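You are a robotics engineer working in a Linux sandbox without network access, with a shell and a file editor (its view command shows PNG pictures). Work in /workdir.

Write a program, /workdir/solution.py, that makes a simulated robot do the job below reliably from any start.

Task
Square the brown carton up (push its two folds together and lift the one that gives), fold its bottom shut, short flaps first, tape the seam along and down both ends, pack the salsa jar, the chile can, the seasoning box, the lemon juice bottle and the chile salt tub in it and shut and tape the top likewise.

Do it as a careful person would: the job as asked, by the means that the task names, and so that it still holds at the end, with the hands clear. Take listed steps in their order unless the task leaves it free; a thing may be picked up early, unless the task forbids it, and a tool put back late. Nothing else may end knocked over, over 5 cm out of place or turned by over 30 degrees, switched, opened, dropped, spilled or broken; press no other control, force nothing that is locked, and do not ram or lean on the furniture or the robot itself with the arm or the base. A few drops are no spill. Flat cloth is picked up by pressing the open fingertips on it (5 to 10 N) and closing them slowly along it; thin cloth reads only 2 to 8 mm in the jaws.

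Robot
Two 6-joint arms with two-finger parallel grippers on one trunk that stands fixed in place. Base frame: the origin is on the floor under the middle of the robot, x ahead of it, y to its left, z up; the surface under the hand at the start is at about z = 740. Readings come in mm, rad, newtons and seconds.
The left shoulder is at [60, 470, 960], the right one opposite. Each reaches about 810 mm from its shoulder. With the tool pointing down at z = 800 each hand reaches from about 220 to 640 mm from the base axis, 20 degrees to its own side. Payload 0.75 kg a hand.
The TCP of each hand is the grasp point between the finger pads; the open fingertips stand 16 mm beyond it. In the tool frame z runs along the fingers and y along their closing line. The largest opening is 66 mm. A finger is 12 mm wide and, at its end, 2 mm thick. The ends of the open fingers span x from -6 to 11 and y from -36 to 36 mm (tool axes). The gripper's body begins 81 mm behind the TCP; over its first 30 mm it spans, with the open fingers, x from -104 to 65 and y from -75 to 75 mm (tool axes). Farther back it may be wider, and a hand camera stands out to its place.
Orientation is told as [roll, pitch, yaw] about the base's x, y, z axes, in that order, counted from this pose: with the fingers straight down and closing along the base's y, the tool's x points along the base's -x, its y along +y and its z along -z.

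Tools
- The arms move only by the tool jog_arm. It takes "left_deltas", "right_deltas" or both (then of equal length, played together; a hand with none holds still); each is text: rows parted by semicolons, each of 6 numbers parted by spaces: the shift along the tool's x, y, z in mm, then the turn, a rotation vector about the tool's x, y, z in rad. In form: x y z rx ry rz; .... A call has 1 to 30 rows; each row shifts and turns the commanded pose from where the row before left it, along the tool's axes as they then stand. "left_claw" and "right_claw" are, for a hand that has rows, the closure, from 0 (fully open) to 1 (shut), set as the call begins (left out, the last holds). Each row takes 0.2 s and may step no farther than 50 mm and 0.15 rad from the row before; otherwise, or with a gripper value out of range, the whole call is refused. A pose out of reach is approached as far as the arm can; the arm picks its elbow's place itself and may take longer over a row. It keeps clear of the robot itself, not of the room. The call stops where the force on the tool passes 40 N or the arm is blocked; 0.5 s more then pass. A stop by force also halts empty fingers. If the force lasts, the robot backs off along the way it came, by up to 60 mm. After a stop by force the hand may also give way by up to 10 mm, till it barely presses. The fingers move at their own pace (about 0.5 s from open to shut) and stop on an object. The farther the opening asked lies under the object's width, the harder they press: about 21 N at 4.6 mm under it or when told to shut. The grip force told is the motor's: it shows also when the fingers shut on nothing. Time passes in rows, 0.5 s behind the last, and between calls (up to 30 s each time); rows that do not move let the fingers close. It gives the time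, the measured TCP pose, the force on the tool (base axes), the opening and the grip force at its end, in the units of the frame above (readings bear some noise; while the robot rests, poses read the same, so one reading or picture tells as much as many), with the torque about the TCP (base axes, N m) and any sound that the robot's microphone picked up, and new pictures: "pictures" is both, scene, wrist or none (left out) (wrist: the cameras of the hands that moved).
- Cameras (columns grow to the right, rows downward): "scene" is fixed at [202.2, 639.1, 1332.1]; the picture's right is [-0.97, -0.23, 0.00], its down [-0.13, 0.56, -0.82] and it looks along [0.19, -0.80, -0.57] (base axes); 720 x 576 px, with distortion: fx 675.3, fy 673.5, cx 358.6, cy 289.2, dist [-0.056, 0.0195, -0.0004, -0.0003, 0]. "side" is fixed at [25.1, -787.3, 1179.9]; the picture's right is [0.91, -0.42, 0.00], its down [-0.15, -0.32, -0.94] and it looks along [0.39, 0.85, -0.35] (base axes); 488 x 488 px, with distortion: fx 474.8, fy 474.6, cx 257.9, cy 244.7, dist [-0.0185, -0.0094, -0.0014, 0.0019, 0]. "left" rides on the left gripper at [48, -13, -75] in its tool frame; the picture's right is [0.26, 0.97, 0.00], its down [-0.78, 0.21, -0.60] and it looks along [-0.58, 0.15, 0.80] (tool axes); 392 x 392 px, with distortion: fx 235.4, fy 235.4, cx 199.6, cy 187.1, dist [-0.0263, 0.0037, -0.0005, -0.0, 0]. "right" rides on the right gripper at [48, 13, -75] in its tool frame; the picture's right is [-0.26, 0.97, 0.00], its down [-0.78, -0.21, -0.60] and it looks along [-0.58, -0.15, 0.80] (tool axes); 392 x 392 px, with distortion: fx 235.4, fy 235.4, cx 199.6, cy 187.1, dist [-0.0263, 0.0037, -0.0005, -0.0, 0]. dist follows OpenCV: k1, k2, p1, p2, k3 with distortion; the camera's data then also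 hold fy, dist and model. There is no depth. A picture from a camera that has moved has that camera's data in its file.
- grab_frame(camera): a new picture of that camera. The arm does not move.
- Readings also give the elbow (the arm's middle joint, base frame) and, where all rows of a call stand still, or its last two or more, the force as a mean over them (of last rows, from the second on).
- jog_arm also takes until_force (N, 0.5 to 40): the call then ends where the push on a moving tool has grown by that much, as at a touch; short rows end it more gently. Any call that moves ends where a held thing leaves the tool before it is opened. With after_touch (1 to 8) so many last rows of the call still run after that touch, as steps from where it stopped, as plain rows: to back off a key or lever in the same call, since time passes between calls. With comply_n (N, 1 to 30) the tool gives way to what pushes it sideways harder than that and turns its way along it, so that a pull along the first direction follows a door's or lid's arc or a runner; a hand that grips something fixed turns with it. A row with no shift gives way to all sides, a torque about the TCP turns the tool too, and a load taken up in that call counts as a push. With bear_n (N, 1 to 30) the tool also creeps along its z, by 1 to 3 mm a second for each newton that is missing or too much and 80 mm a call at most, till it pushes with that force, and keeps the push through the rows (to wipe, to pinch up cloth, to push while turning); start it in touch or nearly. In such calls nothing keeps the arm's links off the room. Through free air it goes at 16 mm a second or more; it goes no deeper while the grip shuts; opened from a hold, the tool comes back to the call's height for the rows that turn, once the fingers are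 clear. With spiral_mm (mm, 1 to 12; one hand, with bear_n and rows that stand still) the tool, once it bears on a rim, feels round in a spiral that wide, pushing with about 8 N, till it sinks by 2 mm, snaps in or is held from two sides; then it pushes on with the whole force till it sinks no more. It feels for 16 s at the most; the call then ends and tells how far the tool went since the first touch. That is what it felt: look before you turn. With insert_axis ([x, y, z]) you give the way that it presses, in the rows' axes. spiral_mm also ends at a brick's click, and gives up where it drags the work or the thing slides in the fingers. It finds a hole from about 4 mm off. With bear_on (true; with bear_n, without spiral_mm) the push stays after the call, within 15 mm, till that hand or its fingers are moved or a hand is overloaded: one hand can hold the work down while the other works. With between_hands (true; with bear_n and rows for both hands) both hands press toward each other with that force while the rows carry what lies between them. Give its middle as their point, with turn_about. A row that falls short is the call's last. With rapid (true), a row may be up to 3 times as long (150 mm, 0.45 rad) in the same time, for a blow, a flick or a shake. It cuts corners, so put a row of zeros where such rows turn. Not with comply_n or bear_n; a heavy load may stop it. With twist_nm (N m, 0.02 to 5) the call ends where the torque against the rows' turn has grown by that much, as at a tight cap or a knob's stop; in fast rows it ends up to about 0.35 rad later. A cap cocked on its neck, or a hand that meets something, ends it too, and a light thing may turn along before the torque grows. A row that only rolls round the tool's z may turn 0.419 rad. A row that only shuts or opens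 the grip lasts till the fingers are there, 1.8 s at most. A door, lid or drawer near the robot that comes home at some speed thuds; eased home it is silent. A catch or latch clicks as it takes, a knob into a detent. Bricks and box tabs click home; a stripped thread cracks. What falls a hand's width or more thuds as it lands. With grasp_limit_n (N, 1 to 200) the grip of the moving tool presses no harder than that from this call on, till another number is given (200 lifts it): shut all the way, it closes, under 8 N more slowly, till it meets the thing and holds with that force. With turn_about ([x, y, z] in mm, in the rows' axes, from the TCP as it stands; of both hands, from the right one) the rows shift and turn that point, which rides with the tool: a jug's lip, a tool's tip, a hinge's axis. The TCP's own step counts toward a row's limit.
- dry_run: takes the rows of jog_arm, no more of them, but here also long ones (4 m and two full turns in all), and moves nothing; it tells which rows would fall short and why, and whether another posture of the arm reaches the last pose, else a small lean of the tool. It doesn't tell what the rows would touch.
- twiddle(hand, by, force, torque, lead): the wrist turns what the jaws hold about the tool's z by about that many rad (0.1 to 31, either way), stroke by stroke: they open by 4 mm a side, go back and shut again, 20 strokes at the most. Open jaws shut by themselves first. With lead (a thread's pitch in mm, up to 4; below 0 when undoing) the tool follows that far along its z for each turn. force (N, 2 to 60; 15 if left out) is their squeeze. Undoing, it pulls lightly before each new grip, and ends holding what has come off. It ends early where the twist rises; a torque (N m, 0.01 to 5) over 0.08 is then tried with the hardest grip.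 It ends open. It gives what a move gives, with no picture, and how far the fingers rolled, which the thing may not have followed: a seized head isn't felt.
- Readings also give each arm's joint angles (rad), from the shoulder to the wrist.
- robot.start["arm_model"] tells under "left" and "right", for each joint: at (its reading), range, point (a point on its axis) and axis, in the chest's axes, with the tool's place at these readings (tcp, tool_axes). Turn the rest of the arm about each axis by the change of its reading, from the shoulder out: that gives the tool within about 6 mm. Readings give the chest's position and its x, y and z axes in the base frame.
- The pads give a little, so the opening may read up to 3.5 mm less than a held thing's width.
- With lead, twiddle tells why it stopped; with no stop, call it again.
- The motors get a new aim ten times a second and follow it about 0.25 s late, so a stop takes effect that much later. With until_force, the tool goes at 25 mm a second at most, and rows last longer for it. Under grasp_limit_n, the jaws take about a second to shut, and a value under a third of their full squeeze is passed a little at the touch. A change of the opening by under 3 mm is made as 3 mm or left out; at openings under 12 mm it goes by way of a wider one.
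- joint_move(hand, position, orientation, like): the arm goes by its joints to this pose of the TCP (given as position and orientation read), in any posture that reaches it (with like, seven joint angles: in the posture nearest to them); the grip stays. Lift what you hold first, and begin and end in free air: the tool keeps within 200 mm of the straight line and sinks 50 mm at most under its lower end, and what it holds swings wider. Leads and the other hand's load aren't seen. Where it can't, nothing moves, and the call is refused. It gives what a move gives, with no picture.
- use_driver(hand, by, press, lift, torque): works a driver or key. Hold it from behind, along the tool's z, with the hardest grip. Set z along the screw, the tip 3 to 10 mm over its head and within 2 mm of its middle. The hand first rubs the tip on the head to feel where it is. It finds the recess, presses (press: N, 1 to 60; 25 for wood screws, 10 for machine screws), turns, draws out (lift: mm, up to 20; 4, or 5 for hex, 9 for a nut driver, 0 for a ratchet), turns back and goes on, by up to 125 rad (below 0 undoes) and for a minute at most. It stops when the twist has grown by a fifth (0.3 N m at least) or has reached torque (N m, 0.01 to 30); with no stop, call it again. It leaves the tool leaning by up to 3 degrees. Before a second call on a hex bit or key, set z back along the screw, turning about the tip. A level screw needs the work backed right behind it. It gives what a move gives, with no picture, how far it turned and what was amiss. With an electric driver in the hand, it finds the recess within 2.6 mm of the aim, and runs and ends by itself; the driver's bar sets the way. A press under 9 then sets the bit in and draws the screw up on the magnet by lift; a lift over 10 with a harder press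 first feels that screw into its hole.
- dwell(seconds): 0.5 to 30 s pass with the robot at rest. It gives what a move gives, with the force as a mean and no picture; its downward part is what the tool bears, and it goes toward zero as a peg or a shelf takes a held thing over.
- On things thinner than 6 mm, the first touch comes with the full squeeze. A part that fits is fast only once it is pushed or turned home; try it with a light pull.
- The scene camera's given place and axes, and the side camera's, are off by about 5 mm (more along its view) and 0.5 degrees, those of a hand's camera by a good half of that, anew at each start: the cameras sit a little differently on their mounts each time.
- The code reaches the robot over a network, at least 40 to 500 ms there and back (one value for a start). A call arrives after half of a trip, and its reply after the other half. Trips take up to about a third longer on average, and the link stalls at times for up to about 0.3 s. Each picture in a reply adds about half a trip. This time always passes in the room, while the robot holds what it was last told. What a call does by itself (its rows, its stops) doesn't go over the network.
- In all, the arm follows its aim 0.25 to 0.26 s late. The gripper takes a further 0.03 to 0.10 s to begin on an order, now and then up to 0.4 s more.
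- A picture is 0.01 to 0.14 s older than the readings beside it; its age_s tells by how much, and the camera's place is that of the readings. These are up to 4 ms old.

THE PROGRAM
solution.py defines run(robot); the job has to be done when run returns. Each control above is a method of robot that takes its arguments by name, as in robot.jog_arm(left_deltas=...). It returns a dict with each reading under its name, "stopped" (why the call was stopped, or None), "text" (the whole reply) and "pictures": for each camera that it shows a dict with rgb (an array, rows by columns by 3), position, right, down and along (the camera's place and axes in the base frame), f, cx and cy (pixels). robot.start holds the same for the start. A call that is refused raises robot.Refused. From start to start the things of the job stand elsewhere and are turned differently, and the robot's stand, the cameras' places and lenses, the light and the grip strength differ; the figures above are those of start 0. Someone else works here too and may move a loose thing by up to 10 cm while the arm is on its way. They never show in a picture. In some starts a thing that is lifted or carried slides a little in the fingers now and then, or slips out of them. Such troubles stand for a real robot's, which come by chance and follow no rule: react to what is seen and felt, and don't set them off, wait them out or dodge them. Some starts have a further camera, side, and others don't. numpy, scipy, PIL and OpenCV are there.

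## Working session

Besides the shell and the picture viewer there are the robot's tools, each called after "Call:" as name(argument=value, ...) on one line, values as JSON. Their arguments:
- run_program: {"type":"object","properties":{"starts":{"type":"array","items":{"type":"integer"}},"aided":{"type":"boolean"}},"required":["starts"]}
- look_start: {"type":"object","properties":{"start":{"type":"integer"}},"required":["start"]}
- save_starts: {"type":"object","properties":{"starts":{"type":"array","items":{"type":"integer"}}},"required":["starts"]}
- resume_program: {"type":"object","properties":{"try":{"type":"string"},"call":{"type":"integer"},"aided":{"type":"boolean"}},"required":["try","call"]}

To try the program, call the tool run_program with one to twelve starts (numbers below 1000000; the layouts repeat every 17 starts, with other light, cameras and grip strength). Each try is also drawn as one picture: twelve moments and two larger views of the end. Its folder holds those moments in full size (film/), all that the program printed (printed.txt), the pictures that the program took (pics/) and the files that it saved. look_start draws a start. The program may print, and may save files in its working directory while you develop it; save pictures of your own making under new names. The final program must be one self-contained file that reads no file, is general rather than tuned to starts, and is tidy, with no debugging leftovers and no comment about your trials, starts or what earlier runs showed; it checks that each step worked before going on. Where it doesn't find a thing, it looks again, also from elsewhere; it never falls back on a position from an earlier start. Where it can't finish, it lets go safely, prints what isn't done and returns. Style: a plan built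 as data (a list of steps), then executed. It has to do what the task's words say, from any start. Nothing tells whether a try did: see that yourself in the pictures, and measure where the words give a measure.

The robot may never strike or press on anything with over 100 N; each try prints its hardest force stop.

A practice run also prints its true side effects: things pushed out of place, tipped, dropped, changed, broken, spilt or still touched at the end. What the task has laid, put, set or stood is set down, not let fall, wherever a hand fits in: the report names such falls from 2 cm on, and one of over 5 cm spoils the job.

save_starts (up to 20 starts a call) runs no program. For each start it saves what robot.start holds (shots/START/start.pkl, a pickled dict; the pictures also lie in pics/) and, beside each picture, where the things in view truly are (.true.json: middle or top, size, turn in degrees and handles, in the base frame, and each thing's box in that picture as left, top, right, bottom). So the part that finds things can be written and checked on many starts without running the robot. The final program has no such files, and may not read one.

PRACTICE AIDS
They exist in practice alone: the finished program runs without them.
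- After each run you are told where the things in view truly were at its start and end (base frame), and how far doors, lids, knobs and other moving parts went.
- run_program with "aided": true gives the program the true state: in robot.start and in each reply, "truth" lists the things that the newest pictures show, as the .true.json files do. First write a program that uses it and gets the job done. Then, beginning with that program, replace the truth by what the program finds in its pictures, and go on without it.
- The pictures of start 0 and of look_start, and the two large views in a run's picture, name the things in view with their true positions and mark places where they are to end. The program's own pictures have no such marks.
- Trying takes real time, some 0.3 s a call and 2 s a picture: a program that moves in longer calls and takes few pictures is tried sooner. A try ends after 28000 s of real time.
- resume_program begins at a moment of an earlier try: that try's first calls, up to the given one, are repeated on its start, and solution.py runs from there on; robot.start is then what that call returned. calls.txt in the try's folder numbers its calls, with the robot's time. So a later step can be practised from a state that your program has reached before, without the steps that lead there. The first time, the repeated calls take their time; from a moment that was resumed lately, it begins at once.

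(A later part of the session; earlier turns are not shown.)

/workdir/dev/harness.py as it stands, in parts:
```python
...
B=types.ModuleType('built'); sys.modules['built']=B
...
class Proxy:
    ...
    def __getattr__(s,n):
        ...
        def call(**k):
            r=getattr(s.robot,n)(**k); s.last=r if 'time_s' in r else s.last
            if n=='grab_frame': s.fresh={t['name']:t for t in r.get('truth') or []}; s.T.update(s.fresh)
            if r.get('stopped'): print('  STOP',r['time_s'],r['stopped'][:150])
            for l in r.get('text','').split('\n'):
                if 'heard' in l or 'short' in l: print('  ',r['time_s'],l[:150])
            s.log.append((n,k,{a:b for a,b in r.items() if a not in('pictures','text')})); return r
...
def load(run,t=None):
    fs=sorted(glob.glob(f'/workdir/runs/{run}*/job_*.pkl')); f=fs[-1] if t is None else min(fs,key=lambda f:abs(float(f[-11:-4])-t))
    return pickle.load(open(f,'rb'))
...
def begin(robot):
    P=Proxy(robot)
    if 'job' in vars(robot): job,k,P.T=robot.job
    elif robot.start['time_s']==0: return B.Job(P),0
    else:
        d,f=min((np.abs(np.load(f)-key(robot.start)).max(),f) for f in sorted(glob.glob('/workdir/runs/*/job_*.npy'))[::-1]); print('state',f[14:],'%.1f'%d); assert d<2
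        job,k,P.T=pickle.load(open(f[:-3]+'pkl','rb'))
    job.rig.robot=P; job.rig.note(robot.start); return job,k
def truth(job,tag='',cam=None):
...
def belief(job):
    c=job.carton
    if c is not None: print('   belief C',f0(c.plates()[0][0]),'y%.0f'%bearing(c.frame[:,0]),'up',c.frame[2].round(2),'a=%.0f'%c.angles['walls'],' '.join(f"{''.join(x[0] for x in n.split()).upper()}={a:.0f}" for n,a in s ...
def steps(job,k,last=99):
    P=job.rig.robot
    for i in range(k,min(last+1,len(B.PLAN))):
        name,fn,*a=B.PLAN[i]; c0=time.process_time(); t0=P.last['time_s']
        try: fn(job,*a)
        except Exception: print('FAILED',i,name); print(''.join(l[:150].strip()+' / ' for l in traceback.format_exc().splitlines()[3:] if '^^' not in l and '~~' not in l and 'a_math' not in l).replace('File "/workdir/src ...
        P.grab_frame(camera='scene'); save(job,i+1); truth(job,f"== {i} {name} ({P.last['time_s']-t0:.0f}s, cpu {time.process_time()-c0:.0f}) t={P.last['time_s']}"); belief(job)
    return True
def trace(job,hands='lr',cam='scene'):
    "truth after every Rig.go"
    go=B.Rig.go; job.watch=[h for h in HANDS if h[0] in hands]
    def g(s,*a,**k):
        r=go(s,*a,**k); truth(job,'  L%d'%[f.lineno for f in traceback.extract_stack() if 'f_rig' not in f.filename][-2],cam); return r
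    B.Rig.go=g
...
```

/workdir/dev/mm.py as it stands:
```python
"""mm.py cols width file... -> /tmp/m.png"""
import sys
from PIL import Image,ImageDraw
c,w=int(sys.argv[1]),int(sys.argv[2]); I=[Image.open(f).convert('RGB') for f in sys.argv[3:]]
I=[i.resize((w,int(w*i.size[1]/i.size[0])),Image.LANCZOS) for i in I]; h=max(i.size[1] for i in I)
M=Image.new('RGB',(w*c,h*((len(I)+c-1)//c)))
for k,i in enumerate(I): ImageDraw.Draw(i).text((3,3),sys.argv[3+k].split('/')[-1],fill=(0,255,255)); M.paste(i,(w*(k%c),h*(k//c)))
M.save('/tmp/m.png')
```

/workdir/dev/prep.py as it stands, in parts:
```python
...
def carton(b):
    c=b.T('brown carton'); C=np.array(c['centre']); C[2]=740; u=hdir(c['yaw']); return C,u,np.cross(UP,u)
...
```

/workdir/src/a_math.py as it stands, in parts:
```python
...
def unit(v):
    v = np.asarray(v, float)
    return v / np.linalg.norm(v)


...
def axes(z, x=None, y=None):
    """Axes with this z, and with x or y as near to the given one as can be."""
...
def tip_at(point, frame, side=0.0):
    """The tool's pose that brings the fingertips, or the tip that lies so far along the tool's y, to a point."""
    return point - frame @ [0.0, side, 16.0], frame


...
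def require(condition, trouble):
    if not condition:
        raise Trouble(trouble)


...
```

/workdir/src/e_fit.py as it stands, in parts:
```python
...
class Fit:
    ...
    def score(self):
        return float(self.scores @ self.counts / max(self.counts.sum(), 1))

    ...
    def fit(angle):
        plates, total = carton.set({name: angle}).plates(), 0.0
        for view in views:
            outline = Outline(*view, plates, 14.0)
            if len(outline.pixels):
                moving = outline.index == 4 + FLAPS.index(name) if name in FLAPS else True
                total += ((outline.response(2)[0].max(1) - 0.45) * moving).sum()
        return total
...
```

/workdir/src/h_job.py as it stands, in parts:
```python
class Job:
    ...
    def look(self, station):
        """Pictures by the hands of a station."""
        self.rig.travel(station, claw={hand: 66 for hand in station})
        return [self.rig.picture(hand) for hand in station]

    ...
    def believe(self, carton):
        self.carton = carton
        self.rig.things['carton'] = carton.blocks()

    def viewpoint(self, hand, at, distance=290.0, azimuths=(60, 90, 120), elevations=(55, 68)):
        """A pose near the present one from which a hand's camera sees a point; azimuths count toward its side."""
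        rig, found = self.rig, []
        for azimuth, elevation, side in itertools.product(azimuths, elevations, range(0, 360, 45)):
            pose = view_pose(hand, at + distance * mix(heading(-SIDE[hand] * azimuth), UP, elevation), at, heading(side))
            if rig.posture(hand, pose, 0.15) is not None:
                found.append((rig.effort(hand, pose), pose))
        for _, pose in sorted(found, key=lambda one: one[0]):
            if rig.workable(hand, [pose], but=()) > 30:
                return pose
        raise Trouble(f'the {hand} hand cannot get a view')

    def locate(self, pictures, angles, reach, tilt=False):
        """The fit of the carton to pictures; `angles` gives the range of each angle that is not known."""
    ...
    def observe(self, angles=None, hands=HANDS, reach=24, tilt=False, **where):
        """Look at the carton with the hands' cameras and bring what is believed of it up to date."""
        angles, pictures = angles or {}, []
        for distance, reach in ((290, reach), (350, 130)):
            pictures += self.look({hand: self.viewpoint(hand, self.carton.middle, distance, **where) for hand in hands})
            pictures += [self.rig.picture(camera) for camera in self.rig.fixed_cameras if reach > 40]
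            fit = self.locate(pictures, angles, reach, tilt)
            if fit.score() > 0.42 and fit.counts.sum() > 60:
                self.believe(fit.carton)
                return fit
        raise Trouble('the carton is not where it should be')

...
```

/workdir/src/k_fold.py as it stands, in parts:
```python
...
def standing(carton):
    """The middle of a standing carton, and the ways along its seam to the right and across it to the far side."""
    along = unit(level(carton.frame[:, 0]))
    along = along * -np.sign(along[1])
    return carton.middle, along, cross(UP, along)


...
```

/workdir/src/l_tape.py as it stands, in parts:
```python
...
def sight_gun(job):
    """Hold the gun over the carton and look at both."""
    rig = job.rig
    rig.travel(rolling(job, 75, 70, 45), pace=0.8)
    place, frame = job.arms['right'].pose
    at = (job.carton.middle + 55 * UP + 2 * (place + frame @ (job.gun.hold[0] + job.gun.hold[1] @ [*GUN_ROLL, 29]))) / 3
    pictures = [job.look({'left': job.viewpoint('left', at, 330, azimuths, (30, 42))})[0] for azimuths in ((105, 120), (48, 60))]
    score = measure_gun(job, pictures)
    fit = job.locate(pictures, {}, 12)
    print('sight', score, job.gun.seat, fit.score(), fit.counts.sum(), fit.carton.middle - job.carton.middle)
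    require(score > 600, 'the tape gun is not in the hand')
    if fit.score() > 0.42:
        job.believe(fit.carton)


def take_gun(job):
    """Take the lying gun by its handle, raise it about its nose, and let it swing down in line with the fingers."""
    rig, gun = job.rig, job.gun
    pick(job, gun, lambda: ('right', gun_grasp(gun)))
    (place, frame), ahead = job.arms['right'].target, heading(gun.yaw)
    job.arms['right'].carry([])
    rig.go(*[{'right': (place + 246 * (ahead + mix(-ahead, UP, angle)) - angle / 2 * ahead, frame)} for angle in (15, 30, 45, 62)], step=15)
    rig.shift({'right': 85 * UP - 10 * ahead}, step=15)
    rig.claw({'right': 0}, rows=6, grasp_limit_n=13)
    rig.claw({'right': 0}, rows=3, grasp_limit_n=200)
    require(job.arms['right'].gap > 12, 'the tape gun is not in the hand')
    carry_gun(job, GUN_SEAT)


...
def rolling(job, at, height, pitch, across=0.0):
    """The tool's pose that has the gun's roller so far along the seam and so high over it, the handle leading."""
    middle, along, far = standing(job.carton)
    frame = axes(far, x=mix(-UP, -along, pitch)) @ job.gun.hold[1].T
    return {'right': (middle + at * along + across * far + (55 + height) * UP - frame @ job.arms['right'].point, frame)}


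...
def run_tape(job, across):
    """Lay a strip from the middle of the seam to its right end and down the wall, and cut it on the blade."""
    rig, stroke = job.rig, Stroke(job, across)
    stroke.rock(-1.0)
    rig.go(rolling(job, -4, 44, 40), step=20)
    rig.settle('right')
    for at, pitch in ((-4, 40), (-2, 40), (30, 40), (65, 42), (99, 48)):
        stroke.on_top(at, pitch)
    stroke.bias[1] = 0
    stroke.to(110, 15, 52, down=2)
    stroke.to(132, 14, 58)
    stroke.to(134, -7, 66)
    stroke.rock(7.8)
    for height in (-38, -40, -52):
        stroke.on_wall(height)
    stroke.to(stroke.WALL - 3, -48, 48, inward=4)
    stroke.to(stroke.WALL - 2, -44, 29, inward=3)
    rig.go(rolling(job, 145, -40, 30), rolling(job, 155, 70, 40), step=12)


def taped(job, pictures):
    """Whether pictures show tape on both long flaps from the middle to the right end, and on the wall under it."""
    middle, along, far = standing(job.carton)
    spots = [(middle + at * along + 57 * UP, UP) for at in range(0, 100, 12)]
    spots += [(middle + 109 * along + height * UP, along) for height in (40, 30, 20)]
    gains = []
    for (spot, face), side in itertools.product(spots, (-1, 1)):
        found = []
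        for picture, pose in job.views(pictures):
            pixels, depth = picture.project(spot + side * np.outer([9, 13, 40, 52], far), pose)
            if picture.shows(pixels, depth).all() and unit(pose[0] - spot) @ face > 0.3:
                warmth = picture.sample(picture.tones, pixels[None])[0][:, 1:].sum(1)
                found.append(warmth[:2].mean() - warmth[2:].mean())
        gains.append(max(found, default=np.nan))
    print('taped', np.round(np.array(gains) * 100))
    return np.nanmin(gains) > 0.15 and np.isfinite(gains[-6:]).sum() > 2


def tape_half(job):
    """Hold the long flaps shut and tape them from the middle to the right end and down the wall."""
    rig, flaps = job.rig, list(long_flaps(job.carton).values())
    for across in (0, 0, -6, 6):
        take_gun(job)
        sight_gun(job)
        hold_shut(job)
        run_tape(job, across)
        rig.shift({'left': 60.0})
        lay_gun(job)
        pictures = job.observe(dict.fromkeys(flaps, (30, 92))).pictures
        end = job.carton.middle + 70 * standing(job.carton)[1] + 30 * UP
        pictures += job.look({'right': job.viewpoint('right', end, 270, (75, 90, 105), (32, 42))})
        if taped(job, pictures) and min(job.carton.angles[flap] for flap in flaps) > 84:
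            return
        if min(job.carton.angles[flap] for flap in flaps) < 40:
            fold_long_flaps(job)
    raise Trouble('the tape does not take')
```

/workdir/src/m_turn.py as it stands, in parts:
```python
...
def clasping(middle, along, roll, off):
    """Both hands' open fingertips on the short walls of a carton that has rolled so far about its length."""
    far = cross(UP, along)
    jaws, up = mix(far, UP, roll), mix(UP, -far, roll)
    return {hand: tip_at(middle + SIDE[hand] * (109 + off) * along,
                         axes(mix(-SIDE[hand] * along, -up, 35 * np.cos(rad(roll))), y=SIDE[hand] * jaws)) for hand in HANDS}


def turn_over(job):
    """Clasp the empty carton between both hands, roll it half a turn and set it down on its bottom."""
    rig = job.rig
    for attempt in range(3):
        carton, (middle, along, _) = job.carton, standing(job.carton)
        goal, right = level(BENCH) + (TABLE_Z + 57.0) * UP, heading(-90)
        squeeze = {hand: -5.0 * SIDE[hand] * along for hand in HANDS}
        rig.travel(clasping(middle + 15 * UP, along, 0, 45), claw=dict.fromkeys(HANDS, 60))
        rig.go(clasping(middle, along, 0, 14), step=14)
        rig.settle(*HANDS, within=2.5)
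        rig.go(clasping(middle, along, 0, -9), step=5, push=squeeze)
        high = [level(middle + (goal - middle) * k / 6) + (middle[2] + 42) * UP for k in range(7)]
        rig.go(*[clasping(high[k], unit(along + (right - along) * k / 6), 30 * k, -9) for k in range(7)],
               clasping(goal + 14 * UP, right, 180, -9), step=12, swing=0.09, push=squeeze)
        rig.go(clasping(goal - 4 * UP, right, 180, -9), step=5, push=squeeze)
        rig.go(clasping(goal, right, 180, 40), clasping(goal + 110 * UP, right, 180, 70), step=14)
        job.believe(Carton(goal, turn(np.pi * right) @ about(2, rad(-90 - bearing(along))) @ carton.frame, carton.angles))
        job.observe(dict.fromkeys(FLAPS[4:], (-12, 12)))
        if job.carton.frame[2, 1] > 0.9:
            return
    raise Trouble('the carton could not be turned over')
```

```bash
cd /workdir && head -22 runs/090*/printed.txt | cut -c1-200;  python3 dev/mm.py 2 600 $(ls runs/090*/pics/*right.png | tail -2)
```

```text
state 081_start7/job_00354.0.npy 0.0
sight 1644.3191852884836 [ 4.2  3.9  8.7 -2.2 -7.3  3.1] 0.6751965994643389 408.0 [-0.6 -1.3  0. ]
   397.0 heard: rip
s02 t=398 bel 2,-1,14 true 4,-5,12 n-40 M 308,-44,864 y-91 90 90 d 0,2,-1 F -2,1,-4 g21.7 
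   400.9 heard: rip
   403.4 heard: rip
   406.3 heard: rip
s05 t=406 bel 105,1,11 true 100,-1,12 n-49 M 308,-44,864 y-91 90 90 d 2,2,-0 F 6,3,5 g21.8 
s08 t=414 bel 139,3,-10 true 143,3,-22 n-63 M 308,-44,864 y-91 90 90 d -2,3,-0 F 1,1,0 g21.7 
   417.3 heard: rip
s09 t=417 bel 121,4,-45 true 121,7,-51 n-64 M 310,-42,864 y-91 90 90 d -2,5,1 F -0,-11,2 g23.4 
s11 t=421 bel 121,3,-56 true 119,7,-61 n-65 M 310,-42,864 y-91 90 90 d -4,5,0 F -0,-11,2 g23.4 
   428.8 heard: snap
s13 t=429 bel 124,2,-40 true 126,5,-45 n-29 M 310,-42,864 y-91 90 90 d -4,5,-3 F -6,-7,-12 g23.4 
taped [58. 10. 72. 67. 74. 71. 75. 70. 74. 72. 74. 71. 74. 73. 75. 72. 78. 73. 71. 76. 69. 75. 65. 72.]
sight 1270.0528507134566 [ 2.3  1.1 17.6 -2.4 -3.1 -2. ] 0.5951209136790079 384.0 [ 0.1 -2.4  0. ]
   496.8 heard: rip
s15 t=498 bel -2,-0,8 true -2,-9,12 n-41 M 312,-42,864 y-91 90 90 d -1,0,3 F 6,5,9 g21.8 
   500.7 heard: rip
   503.2 heard: rip
   506.1 heard: rip
s18 t=506 bel 103,2,3 true 96,-3,12 n-50 M 312,-42,864 y-91 90 90 d 0,1,2 F 6,2,4 g22.1 
```

View /tmp/m.png

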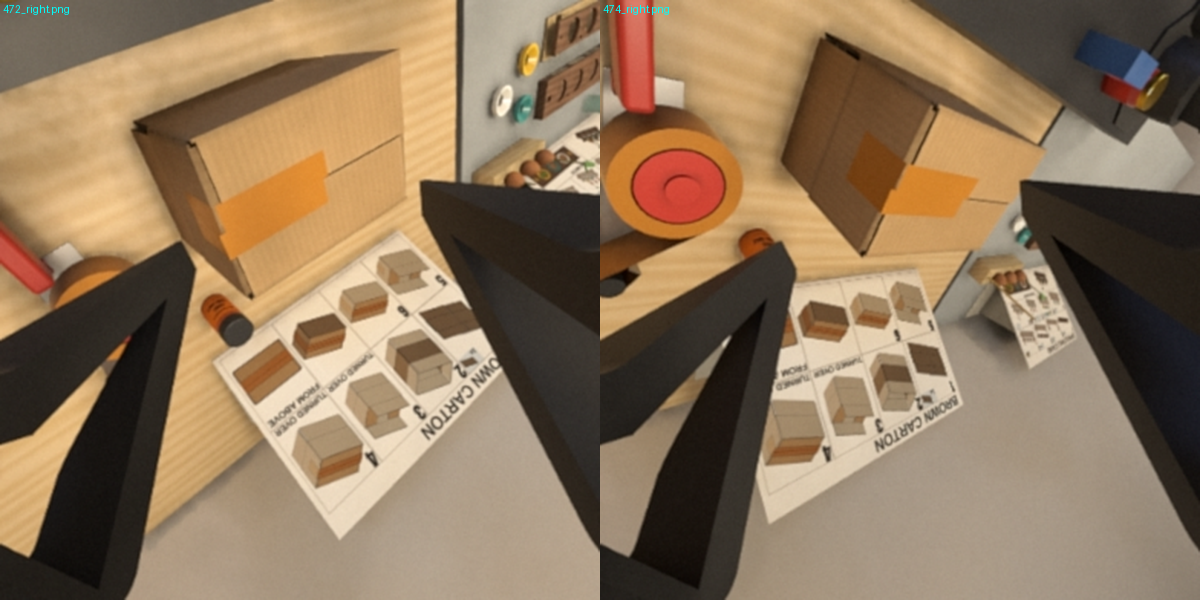

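```bash
cd /workdir; python3 - <<'E'
p='src/l_tape.py'; s=open(p).read()
s=s.replace("rolling(job, -4, 44, 40)","rolling(job, -24, 44, 40)").replace("((-4, 40), (-2, 40), (30, 40), (65, 42), (99, 48))","((-24, 40), (-21, 40), (15, 40), (60, 42), (99, 48))").replace("(-38, -40, -52)","(-35, -38, -50)").replace("nanmin(gains) > 0.15","nanmin(gains) > 0.3")
open(p,'w').write(s)
E
cat > solution.py <<'E'
import sys; sys.path.insert(0,'/workdir/dev')
from harness import *
def run(robot):
    job,k=begin(robot); rig=job.rig
    if not getattr(job,'gun_home',None): job.gun_home=job.gun.foot,job.gun.yaw
    ob=B.Job.observe
    def o(s,*a,**k):
        truth(s,'  pre','scene'); belief(s); return ob(s,*a,**k)
    B.Job.observe=o
    steps(job,k)
E
sed -i "s/if 'heard' in l or 'short' in l:/if ('heard' in l and l.replace('rip','').replace('snap','').strip(' ,')!='heard:') or 'short' in l:/" dev/harness.py
```

```text
(no output)
```

Call:
resume_program(try="081_start7", call=209, aided=true)

```text
start 7: the program ran to its end; ended at 647 s after 157 calls; force stops 0; side effects: kit salsa is still touched; kit chiles is still touched; kit mix is still touched; kit juice is still touched; picture: runs/091_start7/film.png
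truly, at the start (base frame, mm): brown carton middle [315.0, 75.0, 742.0], turned -90.0 degrees; salsa jar middle [417.0, 287.0, 778.0], turned 28.0 degrees; brown carton inside top [268.0, 75.0, 813.0], turned -90.0 degrees; chile can middle [499.0, 32.0, 770.0], turned 83.0 degrees; seasoning box middle [526.0, 219.0, 779.0], turned 67.0 degrees; lemon juice bottle middle [474.0, -83.0, 782.0], turned -48.0 degrees; chile salt tub middle [490.0, -160.0, 781.0], turned -90.0 degrees; brown carton back wall middle [315.0, -65.0, 751.0], turned to 178.0 degrees (shut 90.0, open 0.0); brown carton back top flap middle [404.0, -65.0, 751.0], turned to 0.0 degrees (shut 90.0, open 0.0); brown carton back bottom flap middle [226.0, -65.0, 751.0], turned to 0.0 degrees (shut 90.0, open 0.0); red tape gun middle [356.0, -283.0, 769.0], turned 5.0 degrees; brown carton front top flap middle [404.0, 75.0, 742.0], turned to 0.0 degrees (shut 90.0, open 0.0); brown carton left wall middle [315.0, 110.0, 748.0], turned to 2.0 degrees (shut 90.0, open 0.0); brown carton left top flap middle [400.0, 110.0, 748.0], turned to 0.0 degrees (shut 90.0, open 0.0); brown carton front bottom flap middle [226.0, 75.0, 742.0], turned to 0.0 degrees (shut 90.0, open 0.0); brown carton left bottom flap middle [230.0, 110.0, 748.0], turned to 0.0 degrees (shut 90.0, open 0.0)
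truly, at the end (base frame, mm): brown carton middle [388.0, 2.0, 864.0], turned 90.0 degrees; salsa jar middle [111.0, 298.0, 871.0], turned -92.0 degrees; brown carton inside top [316.0, 1.0, 911.0], turned 90.0 degrees; chile can middle [26.0, -190.0, 863.0], turned 22.0 degrees; seasoning box middle [111.0, 191.0, 872.0], turned 97.0 degrees; lemon juice bottle middle [114.0, -189.0, 875.0], turned 102.0 degrees; chile salt tub middle [490.0, -160.0, 781.0], turned -90.0 degrees; brown carton right bottom flap middle [314.0, 76.0, 911.0], turned to 92.8 degrees (shut 90.0, open 0.0); brown carton left bottom flap middle [318.0, -67.0, 912.0], turned to 92.8 degrees (shut 90.0, open 0.0); brown carton back bottom flap middle [280.0, 8.0, 917.0], turned to 90.4 degrees (shut 90.0, open 0.0); brown carton front bottom flap middle [352.0, 2.0, 917.0], turned to 90.4 degrees (shut 90.0, open 0.0); brown carton right wall middle [315.0, 111.0, 864.0], turned to 87.3 degrees (shut 90.0, open 0.0); brown carton left wall middle [316.0, -102.0, 864.0], turned to 87.3 degrees (shut 90.0, open 0.0); brown carton back wall middle [244.0, 7.0, 864.0], turned to 92.7 degrees (shut 90.0, open 0.0); brown carton right top flap middle [315.0, 111.0, 779.0], turned to -0.0 degrees (shut 90.0, open 0.0); brown carton back top flap middle [244.0, 7.0, 775.0], turned to 0.1 degrees (shut 90.0, open 0.0)
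truly, parts that move: brown carton back wall turns from 90 (shut) to 0 (open) degrees: 178 at the start, 92.6 to 178 on the way, 92.7 at the end; brown carton back top flap turns from 90 (shut) to 0 (open) degrees: 0 at the start, -3.3 to 1.8 on the way, 0.1 at the end; brown carton back bottom flap turns from 90 (shut) to 0 (open) degrees: 0 at the start, 0 to 90.4 on the way, 90.4 at the end; brown carton front top flap turns from 90 (shut) to 0 (open) degrees: 0 at the start, -0.9 to 5.2 on the way, 1.9 at the end; brown carton left wall turns from 90 (shut) to 0 (open) degrees: 2 at the start, 2 to 87.4 on the way, 87.3 at the end; brown carton left top flap turns from 90 (shut) to 0 (open) degrees: 0 at the start, 0 to 0.4 on the way, 0.4 at the end; brown carton front bottom flap turns from 90 (shut) to 0 (open) degrees: 0 at the start, 0 to 90.4 on the way, 90.4 at the end; brown carton left bottom flap turns from 90 (shut) to 0 (open) degrees: 0 at the start, 0 to 92.8 on the way, 92.8 at the end
4.0.npy 0.0
sight 1638.6035916341211 [ 6.2  2.7 10.8 -1.  -7.4  2.4] 0.6697062203477248 411.0 [-0.9 -1.4  0. ]
  pre t=444 C 236,-37,864 y-91 t90 a=87 BB=90 FB=90 LB=93 RB=93 |r tip 260,-305,846 d-6,-4,-5 F1,-1,-8 g66
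   belief C 226,-45,864 y-91 up [ 0. -1.  0.] a=89 BB=90 FB=90 LB=91 RB=92
taped [72. 69. 72. 69. 73. 69. 73. 70. 73. 72. 74. 73. 74. 73. 73. 74. 78. 73. 67. 76. 66. 76. 63. 72.]
== 11 tape half of the bottom (98s, cpu 2) t=451.7 t=452 C 236,-37,864 y-91 t90 a=87 BB=90 FB=90 LB=93 RB=93 |r tip 243,-300,1063 d-0,2,-0 F6,3,3 g66
   belief C 226,-41,864 y-92 up [ 0. -1.  0.] a=89 BB=88 FB=85 LB=91 RB=92
  pre t=466 C 323,-68,864 y-2 t90 a=87 BB=90 FB=90 LB=93 RB=93 |r tip 401,-99,956 d-0,-3,2 F1,1,-7 g0
   belief C 310,-72,864 y0 up [ 0. -1.  0.] a=89 BB=88 FB=85 LB=91 RB=92
  pre t=482 C 385,1,864 y90 t90 a=87 BB=90 FB=90 LB=93 RB=93 |r tip 362,-135,955 d4,-2,3 F2,1,-6 g0
   belief C 384,0,864 y91 up [ 0. -1.  0.] a=89 BB=88 FB=85 LB=91 RB=92
== 12 turn the carton round (33s, cpu 1) t=484.4 t=484 C 385,1,864 y90 t90 a=87 BB=90 FB=90 LB=93 RB=93 |r tip 307,-153,1091 d2,-4,-2 F2,1,-6 g66
   belief C 375,-0,864 y89 up [ 0. -1.  0.] a=89 BB=88 FB=85 LB=91 RB=92
sight 1705.9878676582368 [ 2.8  4.2  9.8  0.7 -6.1  4.2] 0.5611290104745227 290.0 [-1. -4.  0.]
  pre t=578 C 388,3,864 y90 t90 a=87 BB=90 FB=90 LB=93 RB=93 |r tip 256,-307,844 d-1,-3,-3 F0,1,-8 g66
   belief C 374,-4,864 y90 up [ 0. -1.  0.] a=89 BB=90 FB=90 LB=91 RB=92
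taped [68. 71. 68. 71. 69. 70. 69. 69. 67. 72. 66. 72. 66. 72. 66. 71. 66. 69. 62. 63. 59. 62. 59. 60.]
  pre t=603 C 387,3,864 y90 t90 a=87 BB=90 FB=90 LB=93 RB=93 |r tip 363,-6,995 d-2,0,3 F-6,-5,-3 g0
   belief C 382,0,864 y90 up [ 0. -1.  0.] a=89 BB=50 FB=50 LB=91 RB=92
  pre t=623 C 386,2,864 y90 t90 a=87 BB=90 FB=90 LB=93 RB=93 |r tip 356,-4,997 d1,-0,1 F-6,-7,-3 g0
   belief C 378,1,864 y90 up [ 0. -1.  0.] a=89 BB=50 FB=50 LB=91 RB=92
  pre t=642 C 388,2,864 y90 t90 a=87 BB=90 FB=90 LB=93 RB=93 |r tip 354,-6,998 d2,1,-1 F-7,-8,-4 g0
   belief C 377,0,864 y90 up [ 0. -1.  0.] a=89 BB=50 FB=50 LB=91 RB=92
FAILED 13 tape the other half of the bottom
l_tape.py", line 202, in tape_half / fold_long_flaps(job) / k_fold.py", line 148, in fold_long_flaps / raise Trouble('the long flaps do not stay folded') / built.Trouble: the long flaps do not stay folded / 
 t=645 C 388,2,864 y90 t90 a=87 BB=90 FB=90 LB=93 RB=93 |r tip 246,-86,1119 d3,0,-1 F1,0,-5 g66
   belief C 379,0,864 y90 up [ 0. -1.  0.] a=89 BB=24 FB=65 LB=91 RB=92
```

```bash
cd /workdir; python3 - <<'E'
p='src/l_tape.py'; s=open(p).read()
a=s.index("        pictures = job.observe(dict.fromkeys(flaps, (30, 92))).pictures"); b=s.index("        if min(job.carton.angles[flap] for flap in flaps) < 40:")
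s=s[:a]+'''        end = job.carton.middle + 70 * standing(job.carton)[1] + 30 * UP
        pictures = job.look({hand: job.viewpoint(hand, job.carton.middle) for hand in HANDS})
        pictures += job.look({'right': job.viewpoint('right', end, 270, (75, 90, 105), (32, 42))})
        if job.accept(job.locate(pictures, {}, 24)) and taped(job, pictures):
            return
        job.observe(dict.fromkeys(flaps, (30, 92)))
'''+s[b:]
a=s.index("    fit = job.locate(pictures, {}, 12)"); b=s.index("def take_gun")
s=s[:a]+'''    require(score > 600, 'the tape gun is not in the hand')
    job.accept(job.locate(pictures, {}, 12))


'''+s[b:]
open(p,'w').write(s)
p='src/h_job.py'; s=open(p).read()
s=s.replace('''            if fit.score() > 0.42 and fit.counts.sum() > 60:
                self.believe(fit.carton)
                return fit
''','''            if self.accept(fit):
                return fit
''').replace('''    def viewpoint(''','''    def accept(self, fit):
        """Believe a fit of the carton if it is good; tells whether it is."""
        good = fit.score() > 0.42 and fit.counts.sum() > 60
        if good:
            self.believe(fit.carton)
        return good

    def viewpoint(''')
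open(p,'w').write(s)
E
grep -n "484.4\|483\.\|482\." runs/091*/calls.txt | cut -c1-120 | head; sed -n 37,177p src/e_fit.py
```

```text
271:271 482.5 s grab_frame
272:272 484.4 s jog_arm
    """
    SLIP = np.array([0.8] * 3 + [0.003] * 3)
    NUDGE = np.array([0.05] * 3 + [1e-4] * 3)

    def __init__(self, calibration, pictures, carton, spread):
        self.calibration, self.pictures, self.carton, self.spread = calibration, pictures, carton, spread
        self.moved, self.value = np.zeros(len(spread)), calibration.value.copy()
        self.slips = np.zeros((len(pictures), 6))
        self.effects = [calibration.effect(picture) for picture in pictures]
        self.scores, self.counts, self.weight = np.zeros(len(pictures)), np.zeros(len(pictures)), None

    def pose(self, k):
        return shifted(self.calibration.camera(self.pictures[k], self.value), self.slips[k])

    def across(self, outline, points, pose):
        """How far points lie from an outline's own, in pixels along its normals."""
        return ((outline.picture.project(points, pose)[0] - outline.pixels) * outline.normal).sum(1)

    def camera_slopes(self, outline, plates, pose):
        points = outline.points(plates)
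        return np.column_stack([self.across(outline, points, shifted(pose, step))
                                for step in np.diag(self.NUDGE)]) / self.NUDGE

    def swivel(self, k, limit):
        """Turn one camera by up to so much (rad), to where the most edges fit."""
        plates, pose = self.carton.plates(), self.pose(k)
        outline = Outline(self.pictures[k], pose, plates)
        if len(outline.pixels) < 20:
            return
        reach = int(limit * self.pictures[k].focal[0] * 1.5) + 2
        score = cv2.GaussianBlur(outline.response(reach)[0], (5, 1), 1.2)
        steps = np.linspace(-limit, limit, 29)
        turns = np.array(list(itertools.product(steps, steps, steps[::2])))
        shifts = np.rint(turns @ self.camera_slopes(outline, plates, pose)[:, 3:].T).astype(int)
        fits = score[np.arange(len(score)), np.clip(shifts + reach, 0, 2 * reach)].mean(1)
        self.slips[k, 3:] += turns[fits.argmax()]

    def step(self, sigma, looseness=1.0):
        """One round: find the edges within about sigma pixels and move everything toward them."""
        free, views = len(self.spread), len(self.pictures)
        size = free + 36 + 6 * views
        slack = np.outer(np.broadcast_to(looseness, views), self.SLIP).ravel()
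        weight = np.diag(np.r_[np.array(list(self.spread.values()), float) ** -2, np.zeros(36), slack ** -2])
        weight[free:free + 36, free:free + 36] = self.calibration.weight
        pull = -weight @ np.r_[self.moved, self.value - self.calibration.value, self.slips.ravel()]
        plates = self.carton.plates()
        others = [self.carton.changed({name: 0.1}).plates() for name in self.spread]
        for k, picture in enumerate(self.pictures):
            pose = self.pose(k)
            outline = Outline(picture, pose, plates)
            self.counts[k] = len(outline.pixels)
            if self.counts[k] < 8:
                continue
            found, sure = outline.match(sigma)
            sure = sure / (1 + (found / sigma) ** 2)
            slopes, camera = np.zeros((len(found), size)), self.camera_slopes(outline, plates, pose)
            for i, other in enumerate(others):
                slopes[:, i] = self.across(outline, outline.points(other), pose) / 0.1
            slopes[:, free:free + 36] = camera @ self.effects[k]
            slopes[:, free + 36 + 6 * k:free + 42 + 6 * k] = camera
            weight += slopes.T @ (slopes * sure[:, None]) / 4
            pull += slopes.T @ (sure * found) / 4
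            self.scores[k] = sure.mean()
        change = np.linalg.solve(weight, pull)
        self.carton = self.carton.changed(dict(zip(self.spread, change)))
        self.moved += change[:free]
        self.value += change[free:free + 36]
        self.slips += change[free + 36:].reshape(views, 6)
        self.weight = weight

    def refine(self, sigmas=(3, 2, 1.5, 1.2, 1.2)):
        for sigma in sigmas:
            self.step(sigma)
        return self

    def score(self):
        return float(self.scores @ self.counts / max(self.counts.sum(), 1))

    def doubt(self):
        return dict(zip(self.spread, np.sqrt(np.diag(np.linalg.inv(self.weight)))))

    def keep(self):
        """Let the calibration keep what these pictures show."""
        free = len(self.spread)
        self.calibration.value = self.value.copy()
        self.calibration.weight = np.linalg.inv(np.linalg.inv(self.weight)[free:free + 36, free:free + 36])

    def from_afar(self):
        """Fit with cameras that may be some degrees off; those that fit a wrong edge count less and less."""
        hands = np.array([picture.joints is not None for picture in self.pictures])
        for k in range(len(hands)):
            self.swivel(k, 0.11 if hands[k] else 0.035)
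        for sigma in (4, 3, 2, 2, 1.5):
            self.step(sigma, 20.0)
        for floor in (10, 6, 4, 2, 2, 1):
            self.step(1.5, np.hypot(floor, np.linalg.norm(self.slips / self.SLIP, axis=1) / 1.5))
        self.slips[np.linalg.norm(self.slips / self.SLIP, axis=1) > 4] = 0
        return self.refine((4, 3, 2, 1.5, 1.2, 1.2))


def search_scores(picture, pose, carton, xs, ys, yaws):
    """How well the carton's edges fit a picture when it is shifted and turned: sums and counts, by yaw, x and y."""
    plates = carton.plates()
    outline = Outline(picture, pose, plates, 22.0, whole=True)
    reach = 0.6 * (xs[1] - xs[0]) * picture.focal[0] / norm(carton.middle - pose[0])
    maps, local = picture.edge_maps(int(np.clip(round(reach), 1, 6))), outline.points(plates) - carton.middle
    shifts = np.array([(x, y, 0) for x in xs for y in ys], np.float32)[:, None]
    sums, counts = [], []
    for yaw in yaws:
        points, along = (v @ about(2, rad(yaw)).T for v in (local, outline.along))
        points = points + carton.middle
        tangent = picture.project(points + along, pose)[0] - picture.project(points, pose)[0]
        way = np.rint(np.arctan2(tangent[:, 1], tangent[:, 0]) * 8 / np.pi).astype(int) % 8
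        pixels, depth = picture.project(points + shifts, pose)
        seen, at = picture.shows(pixels, depth), np.clip(pixels + 0.5, 0, picture.size - 1).astype(int)
        sums.append((maps[way, at[..., 1], at[..., 0]] * seen).sum(1))
        counts.append(seen.sum(1))
    return (np.array(v).reshape(len(yaws), len(xs), len(ys)) for v in (sums, counts))


def search(views, carton, reach, swing, step=6.0):
    """The carton moved to where its edges best fit some pictures (each with its pose), and how well they do."""
    xs, ys = (np.arange(-r, r + 0.1, step) for r in np.broadcast_to(reach, 2))
    yaws = np.arange(-swing, swing + 0.1, step / 2)
    sums, counts = np.sum([list(search_scores(*view, carton, xs, ys, yaws)) for view in views], axis=0)
    scores = sums / (counts + 25)
    k, i, j = np.unravel_index(scores.argmax(), scores.shape)
    return carton.changed({'x': xs[i], 'y': ys[j], 'yaw': yaws[k]}), float(scores.max())


def scan(views, carton, name, angles):
    """The carton with one of its angles set to the value whose edges best fit some pictures."""
    def fit(angle):
        plates, total = carton.set({name: angle}).plates(), 0.0
        for view in views:
            outline = Outline(*view, plates, 14.0)
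            if len(outline.pixels):
                moving = outline.index == 4 + FLAPS.index(name) if name in FLAPS else True
                total += ((outline.response(2)[0].max(1) - 0.45) * moving).sum()
        return total
    return carton.set({name: max(angles, key=fit)})
```

Call:
resume_program(try="091_start7", call=272, aided=true)

```text
start 7: the program ran to its end; ended at 605 s after 59 calls; force stops 1, the hardest at 50 N; side effects: kit carton right is still touched; kit carton left is still touched; kit salsa is still touched; kit chiles is still touched; kit mix is still touched; kit juice is still touched; picture: runs/092_start7/film.png
truly, at the start (base frame, mm): brown carton middle [315.0, 75.0, 742.0], turned -90.0 degrees; salsa jar middle [417.0, 287.0, 778.0], turned 28.0 degrees; brown carton inside top [268.0, 75.0, 813.0], turned -90.0 degrees; chile can middle [499.0, 32.0, 770.0], turned 83.0 degrees; seasoning box middle [526.0, 219.0, 779.0], turned 67.0 degrees; lemon juice bottle middle [474.0, -83.0, 782.0], turned -48.0 degrees; chile salt tub middle [490.0, -160.0, 781.0], turned -90.0 degrees; brown carton back wall middle [315.0, -65.0, 751.0], turned to 178.0 degrees (shut 90.0, open 0.0); brown carton back top flap middle [404.0, -65.0, 751.0], turned to 0.0 degrees (shut 90.0, open 0.0); brown carton back bottom flap middle [226.0, -65.0, 751.0], turned to 0.0 degrees (shut 90.0, open 0.0); red tape gun middle [356.0, -283.0, 769.0], turned 5.0 degrees; brown carton front top flap middle [404.0, 75.0, 742.0], turned to 0.0 degrees (shut 90.0, open 0.0); brown carton left wall middle [315.0, 110.0, 748.0], turned to 2.0 degrees (shut 90.0, open 0.0); brown carton left top flap middle [400.0, 110.0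, 748.0], turned to 0.0 degrees (shut 90.0, open 0.0); brown carton front bottom flap middle [226.0, 75.0, 742.0], turned to 0.0 degrees (shut 90.0, open 0.0); brown carton left bottom flap middle [230.0, 110.0, 748.0], turned to 0.0 degrees (shut 90.0, open 0.0)
truly, at the end (base frame, mm): brown carton middle [438.0, 5.0, 861.0], turned 94.0 degrees; salsa jar middle [110.0, 298.0, 871.0], turned -92.0 degrees; brown carton inside top [366.0, 1.0, 908.0], turned 94.0 degrees; chile can middle [26.0, -190.0, 863.0], turned 22.0 degrees; seasoning box middle [111.0, 191.0, 872.0], turned 97.0 degrees; lemon juice bottle middle [114.0, -189.0, 875.0], turned 102.0 degrees; chile salt tub middle [490.0, -160.0, 781.0], turned -90.0 degrees; brown carton right bottom flap middle [360.0, 75.0, 909.0], turned to 92.8 degrees (shut 90.0, open 0.0); brown carton left bottom flap middle [372.0, -67.0, 909.0], turned to 92.7 degrees (shut 90.0, open 0.0); brown carton right wall middle [360.0, 111.0, 861.0], turned to 87.3 degrees (shut 90.0, open 0.0); brown carton left wall middle [373.0, -103.0, 861.0], turned to 87.3 degrees (shut 90.0, open 0.0); brown carton back bottom flap middle [330.0, 5.0, 914.0], turned to 90.4 degrees (shut 90.0, open 0.0); brown carton front bottom flap middle [402.0, 3.0, 914.0], turned to 90.4 degrees (shut 90.0, open 0.0); brown carton right top flap middle [360.0, 111.0, 776.0], turned to -0.0 degrees (shut 90.0, open 0.0); brown carton back wall middle [294.0, 3.0, 861.0], turned to 92.7 degrees (shut 90.0, open 0.0); brown carton left top flap middle [373.0, -102.0, 776.0], turned to 0.4 degrees (shut 90.0, open 0.0)
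truly, parts that move: brown carton back wall turns from 90 (shut) to 0 (open) degrees: 178 at the start, 92.6 to 178 on the way, 92.7 at the end; brown carton back top flap turns from 90 (shut) to 0 (open) degrees: 0 at the start, -2.1 to 0.9 on the way, -0.2 at the end; brown carton back bottom flap turns from 90 (shut) to 0 (open) degrees: 0 at the start, 0 to 90.4 on the way, 90.4 at the end; brown carton front top flap turns from 90 (shut) to 0 (open) degrees: 0 at the start, -0.9 to 0.6 on the way, 0.6 at the end; brown carton left wall turns from 90 (shut) to 0 (open) degrees: 2 at the start, 2 to 87.4 on the way, 87.3 at the end; brown carton left top flap turns from 90 (shut) to 0 (open) degrees: 0 at the start, 0 to 0.4 on the way, 0.4 at the end; brown carton front bottom flap turns from 90 (shut) to 0 (open) degrees: 0 at the start, 0 to 90.4 on the way, 90.4 at the end; brown carton left bottom flap turns from 90 (shut) to 0 (open) degrees: 0 at the start, 0 to 92.8 on the way, 92.7 at the end
state 091_start7/job_00484.4.npy 0.0
taped [67. 71. 68. 70. 69. 70. 69. 70. 68. 70. 68. 72. 69. 72. 67. 70. 67. 69. 57. 61. 56. 60. 55. 57.]
== 13 tape the other half of the bottom (98s, cpu 1) t=582.9 t=583 C 388,2,864 y90 t90 a=87 BB=90 FB=90 LB=93 RB=93 |r tip 257,-255,1070 d1,1,-5 F6,1,5 g66
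   belief C 379,-2,864 y90 up [ 0. -1.  0.] a=89 BB=90 FB=90 LB=91 RB=92
  STOP 604.1 stopped in row 18 (left hand): the force on the tool passed its limit at 50 N (the readings are from after the stop); the commanded pose is now the me
FAILED 14 turn the carton over
m_turn.py", line 55, in turn_over / rig.go(*[clasping(high[k], unit(along + (right - along) * k / 6), 30 * k, -9) for k in range(7)], / clasping(goal + 14 * UP, right, 180, -9), step=12, swing=0.09, push=squeeze) / f_rig.py", line 175, in go / return self.play(paths, **options) / f_rig.py", line 142, in play / require('until_force' in options, f'the arm was stopped: {stopped}') / raise Trouble(trouble) / built.Trouble: the arm was stopped: stopped in row 18 (left hand): the force on the tool passed its limit at 50 N (the readings are from after the sto / 
 t=604 C 438,5,861 y94 t90 a=87 BB=90 FB=90 LB=93 RB=93 |r tip 343,-110,911 d0,0,0 F-3,-4,1 g60
   belief C 379,-2,864 y90 up [ 0. -1.  0.] a=89 BB=90 FB=90 LB=91 RB=92
```

```bash
cd /workdir && tail -12 runs/092*/calls.txt; python3 - <<'E'
import pickle,glob,numpy as np
np.set_printoptions(precision=2,suppress=True,linewidth=200)
L=pickle.load(open(glob.glob('runs/092*/log.pkl')[0],'rb'))
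for n,k,r in L[-7:]:
    if n=='jog_arm': print(r['time_s'],len(k.get('left_deltas','').split(';')),*[(np.array(r[h+'_position']).round(),np.array(r[h+'_wrist_force']).round(),np.array(r[h+'_joint angles'])) for h in('left','right')],r['stopped'])
E
```

```text
320 579.9 s grab_frame
321 582.9 s jog_arm
322 583.2 s grab_frame
323 584.1 s grab_frame
324 587.1 s jog_arm
325 588.7 s jog_arm
326 589.8 s jog_arm
327 590.8 s jog_arm
328 592.7 s jog_arm
329 599.7 s jog_arm
330 604.1 s jog_arm
331 604.5 s grab_frame
587.1 10 (array([300., 172., 883.]), array([ 2., -0.,  5.]), array([0.51, 0.16, 0.  , 2.36, 1.5 , 0.79, 0.77])) (array([ 318., -177.,  878.]), array([-5., -5.,  3.]), array([0.52, 0.16, 0.  , 2.38, 1.62, 0.7 , 0.74])) None
588.7 3 (array([303., 138., 866.]), array([-5.,  5.,  4.]), array([0.61, 0.26, 0.  , 2.29, 1.59, 0.73, 0.76])) (array([ 320., -143.,  866.]), array([-6., -5.,  3.]), array([0.61, 0.24, 0.  , 2.31, 1.74, 0.66, 0.7 ])) None
589.8 1 (array([304., 138., 866.]), array([-4.,  5.,  4.]), array([0.61, 0.26, 0.  , 2.28, 1.59, 0.73, 0.76])) (array([ 320., -144.,  865.]), array([-0.,  1., -8.]), array([0.61, 0.24, 0.  , 2.31, 1.7 , 0.65, 0.73])) None
590.8 1 (array([304., 138., 866.]), array([-4.,  3.,  4.]), array([0.61, 0.26, 0.  , 2.28, 1.59, 0.73, 0.76])) (array([ 321., -144.,  869.]), array([ 8.,  5., -6.]), array([0.6 , 0.24, 0.  , 2.31, 1.73, 0.66, 0.71])) None
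592.7 5 (array([313., 130., 860.]), array([-7., 22.,  2.]), array([0.63, 0.29, 0.  , 2.25, 1.6 , 0.69, 0.77])) (array([ 329., -135.,  866.]), array([ -5., -24.,   5.]), array([0.63, 0.26, 0.  , 2.28, 1.74, 0.61, 0.71])) None
599.7 30 (array([315., 124., 898.]), array([-2., 13.,  1.]), array([ 0.47,  0.5 ,  0.  ,  2.14,  1.69,  1.32, -1.5 ])) (array([ 338., -124.,  904.]), array([ -3., -12.,  -1.]), array([ 0.46,  0.48,  0.  ,  2.16,  1.79,  1.26, -1.52])) None
604.1 22 (array([340., 127., 911.]), array([-2.,  3., -0.]), array([ 0.59,  0.19,  0.  ,  2.21,  1.59,  0.7 , -2.24])) (array([ 356., -132.,  917.]), array([-3., -4.,  1.]), array([ 0.58,  0.18,  0.  ,  2.22,  1.7 ,  0.65, -2.27])) stopped in row 18 (left hand): the force on the tool passed its limit at 50 N (the readings are from after the stop); the commanded pose is now the measured one
```

View /workdir/runs/092_start7/film.png

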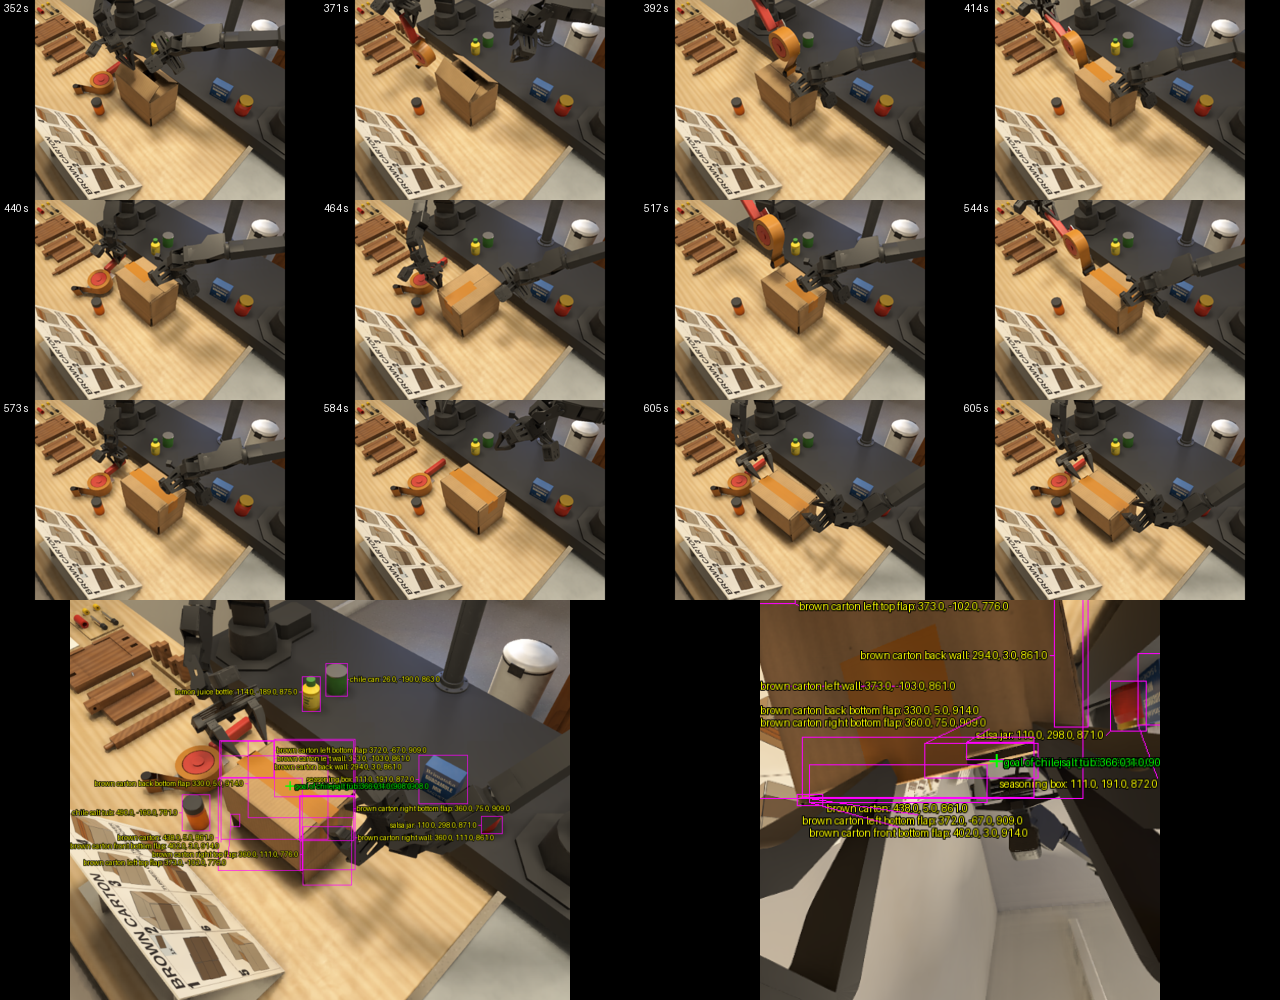

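```bash
cd /workdir; python3 - <<'E'
p='src/m_turn.py'; s=open(p).read()
s=s.replace('''    """Both hands' open fingertips on the short walls''','''    """Both hands' fingertips on the short walls''')
s=s.replace('''    jaws, up = mix(far, UP, roll), mix(UP, -far, roll)
    return {hand: tip_at(middle + SIDE[hand] * (109 + off) * along,
                         axes(mix(-SIDE[hand] * along, -up, 35 * np.cos(rad(roll))), y=SIDE[hand] * jaws)) for hand in HANDS}''','''    jaws, up, lean = mix(far, UP, roll), mix(UP, -far, roll), 35 * np.cos(rad(roll))
    return {hand: tip_at(middle + SIDE[hand] * (109 + off + abs(lean) / 10) * along,
                         axes(mix(-SIDE[hand] * along, -up, lean), y=SIDE[hand] * jaws)) for hand in HANDS}''')
s=s.replace("claw=dict.fromkeys(HANDS, 60))","claw={'left': 66, 'right': 0})").replace(", -9)",", -6)").replace("-5.0 * SIDE[hand] * along","-4.0 * SIDE[hand] * along")
s=s.replace('''        rig.go(*[clasping(high[k], unit(along + (right - along) * k / 6), 30 * k, -6) for k in range(7)],
               clasping(goal + 14 * UP, right, 180, -6), step=12, swing=0.09, push=squeeze)
''','''        for k in range(7):
            rig.go(clasping(high[k], unit(along + (right - along) * k / 6), 30 * k, -6), step=12, swing=0.09, push=squeeze)
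        rig.go(clasping(goal + 14 * UP, right, 180, -6), step=12, push=squeeze)
''')
open(p,'w').write(s)
E
cat > solution.py <<'E'
import sys; sys.path.insert(0,'/workdir/dev')
from harness import *
def run(robot):
    job,k=begin(robot); rig=job.rig
    trace(job)
    steps(job,k)
E
```

```text
(no output)
```

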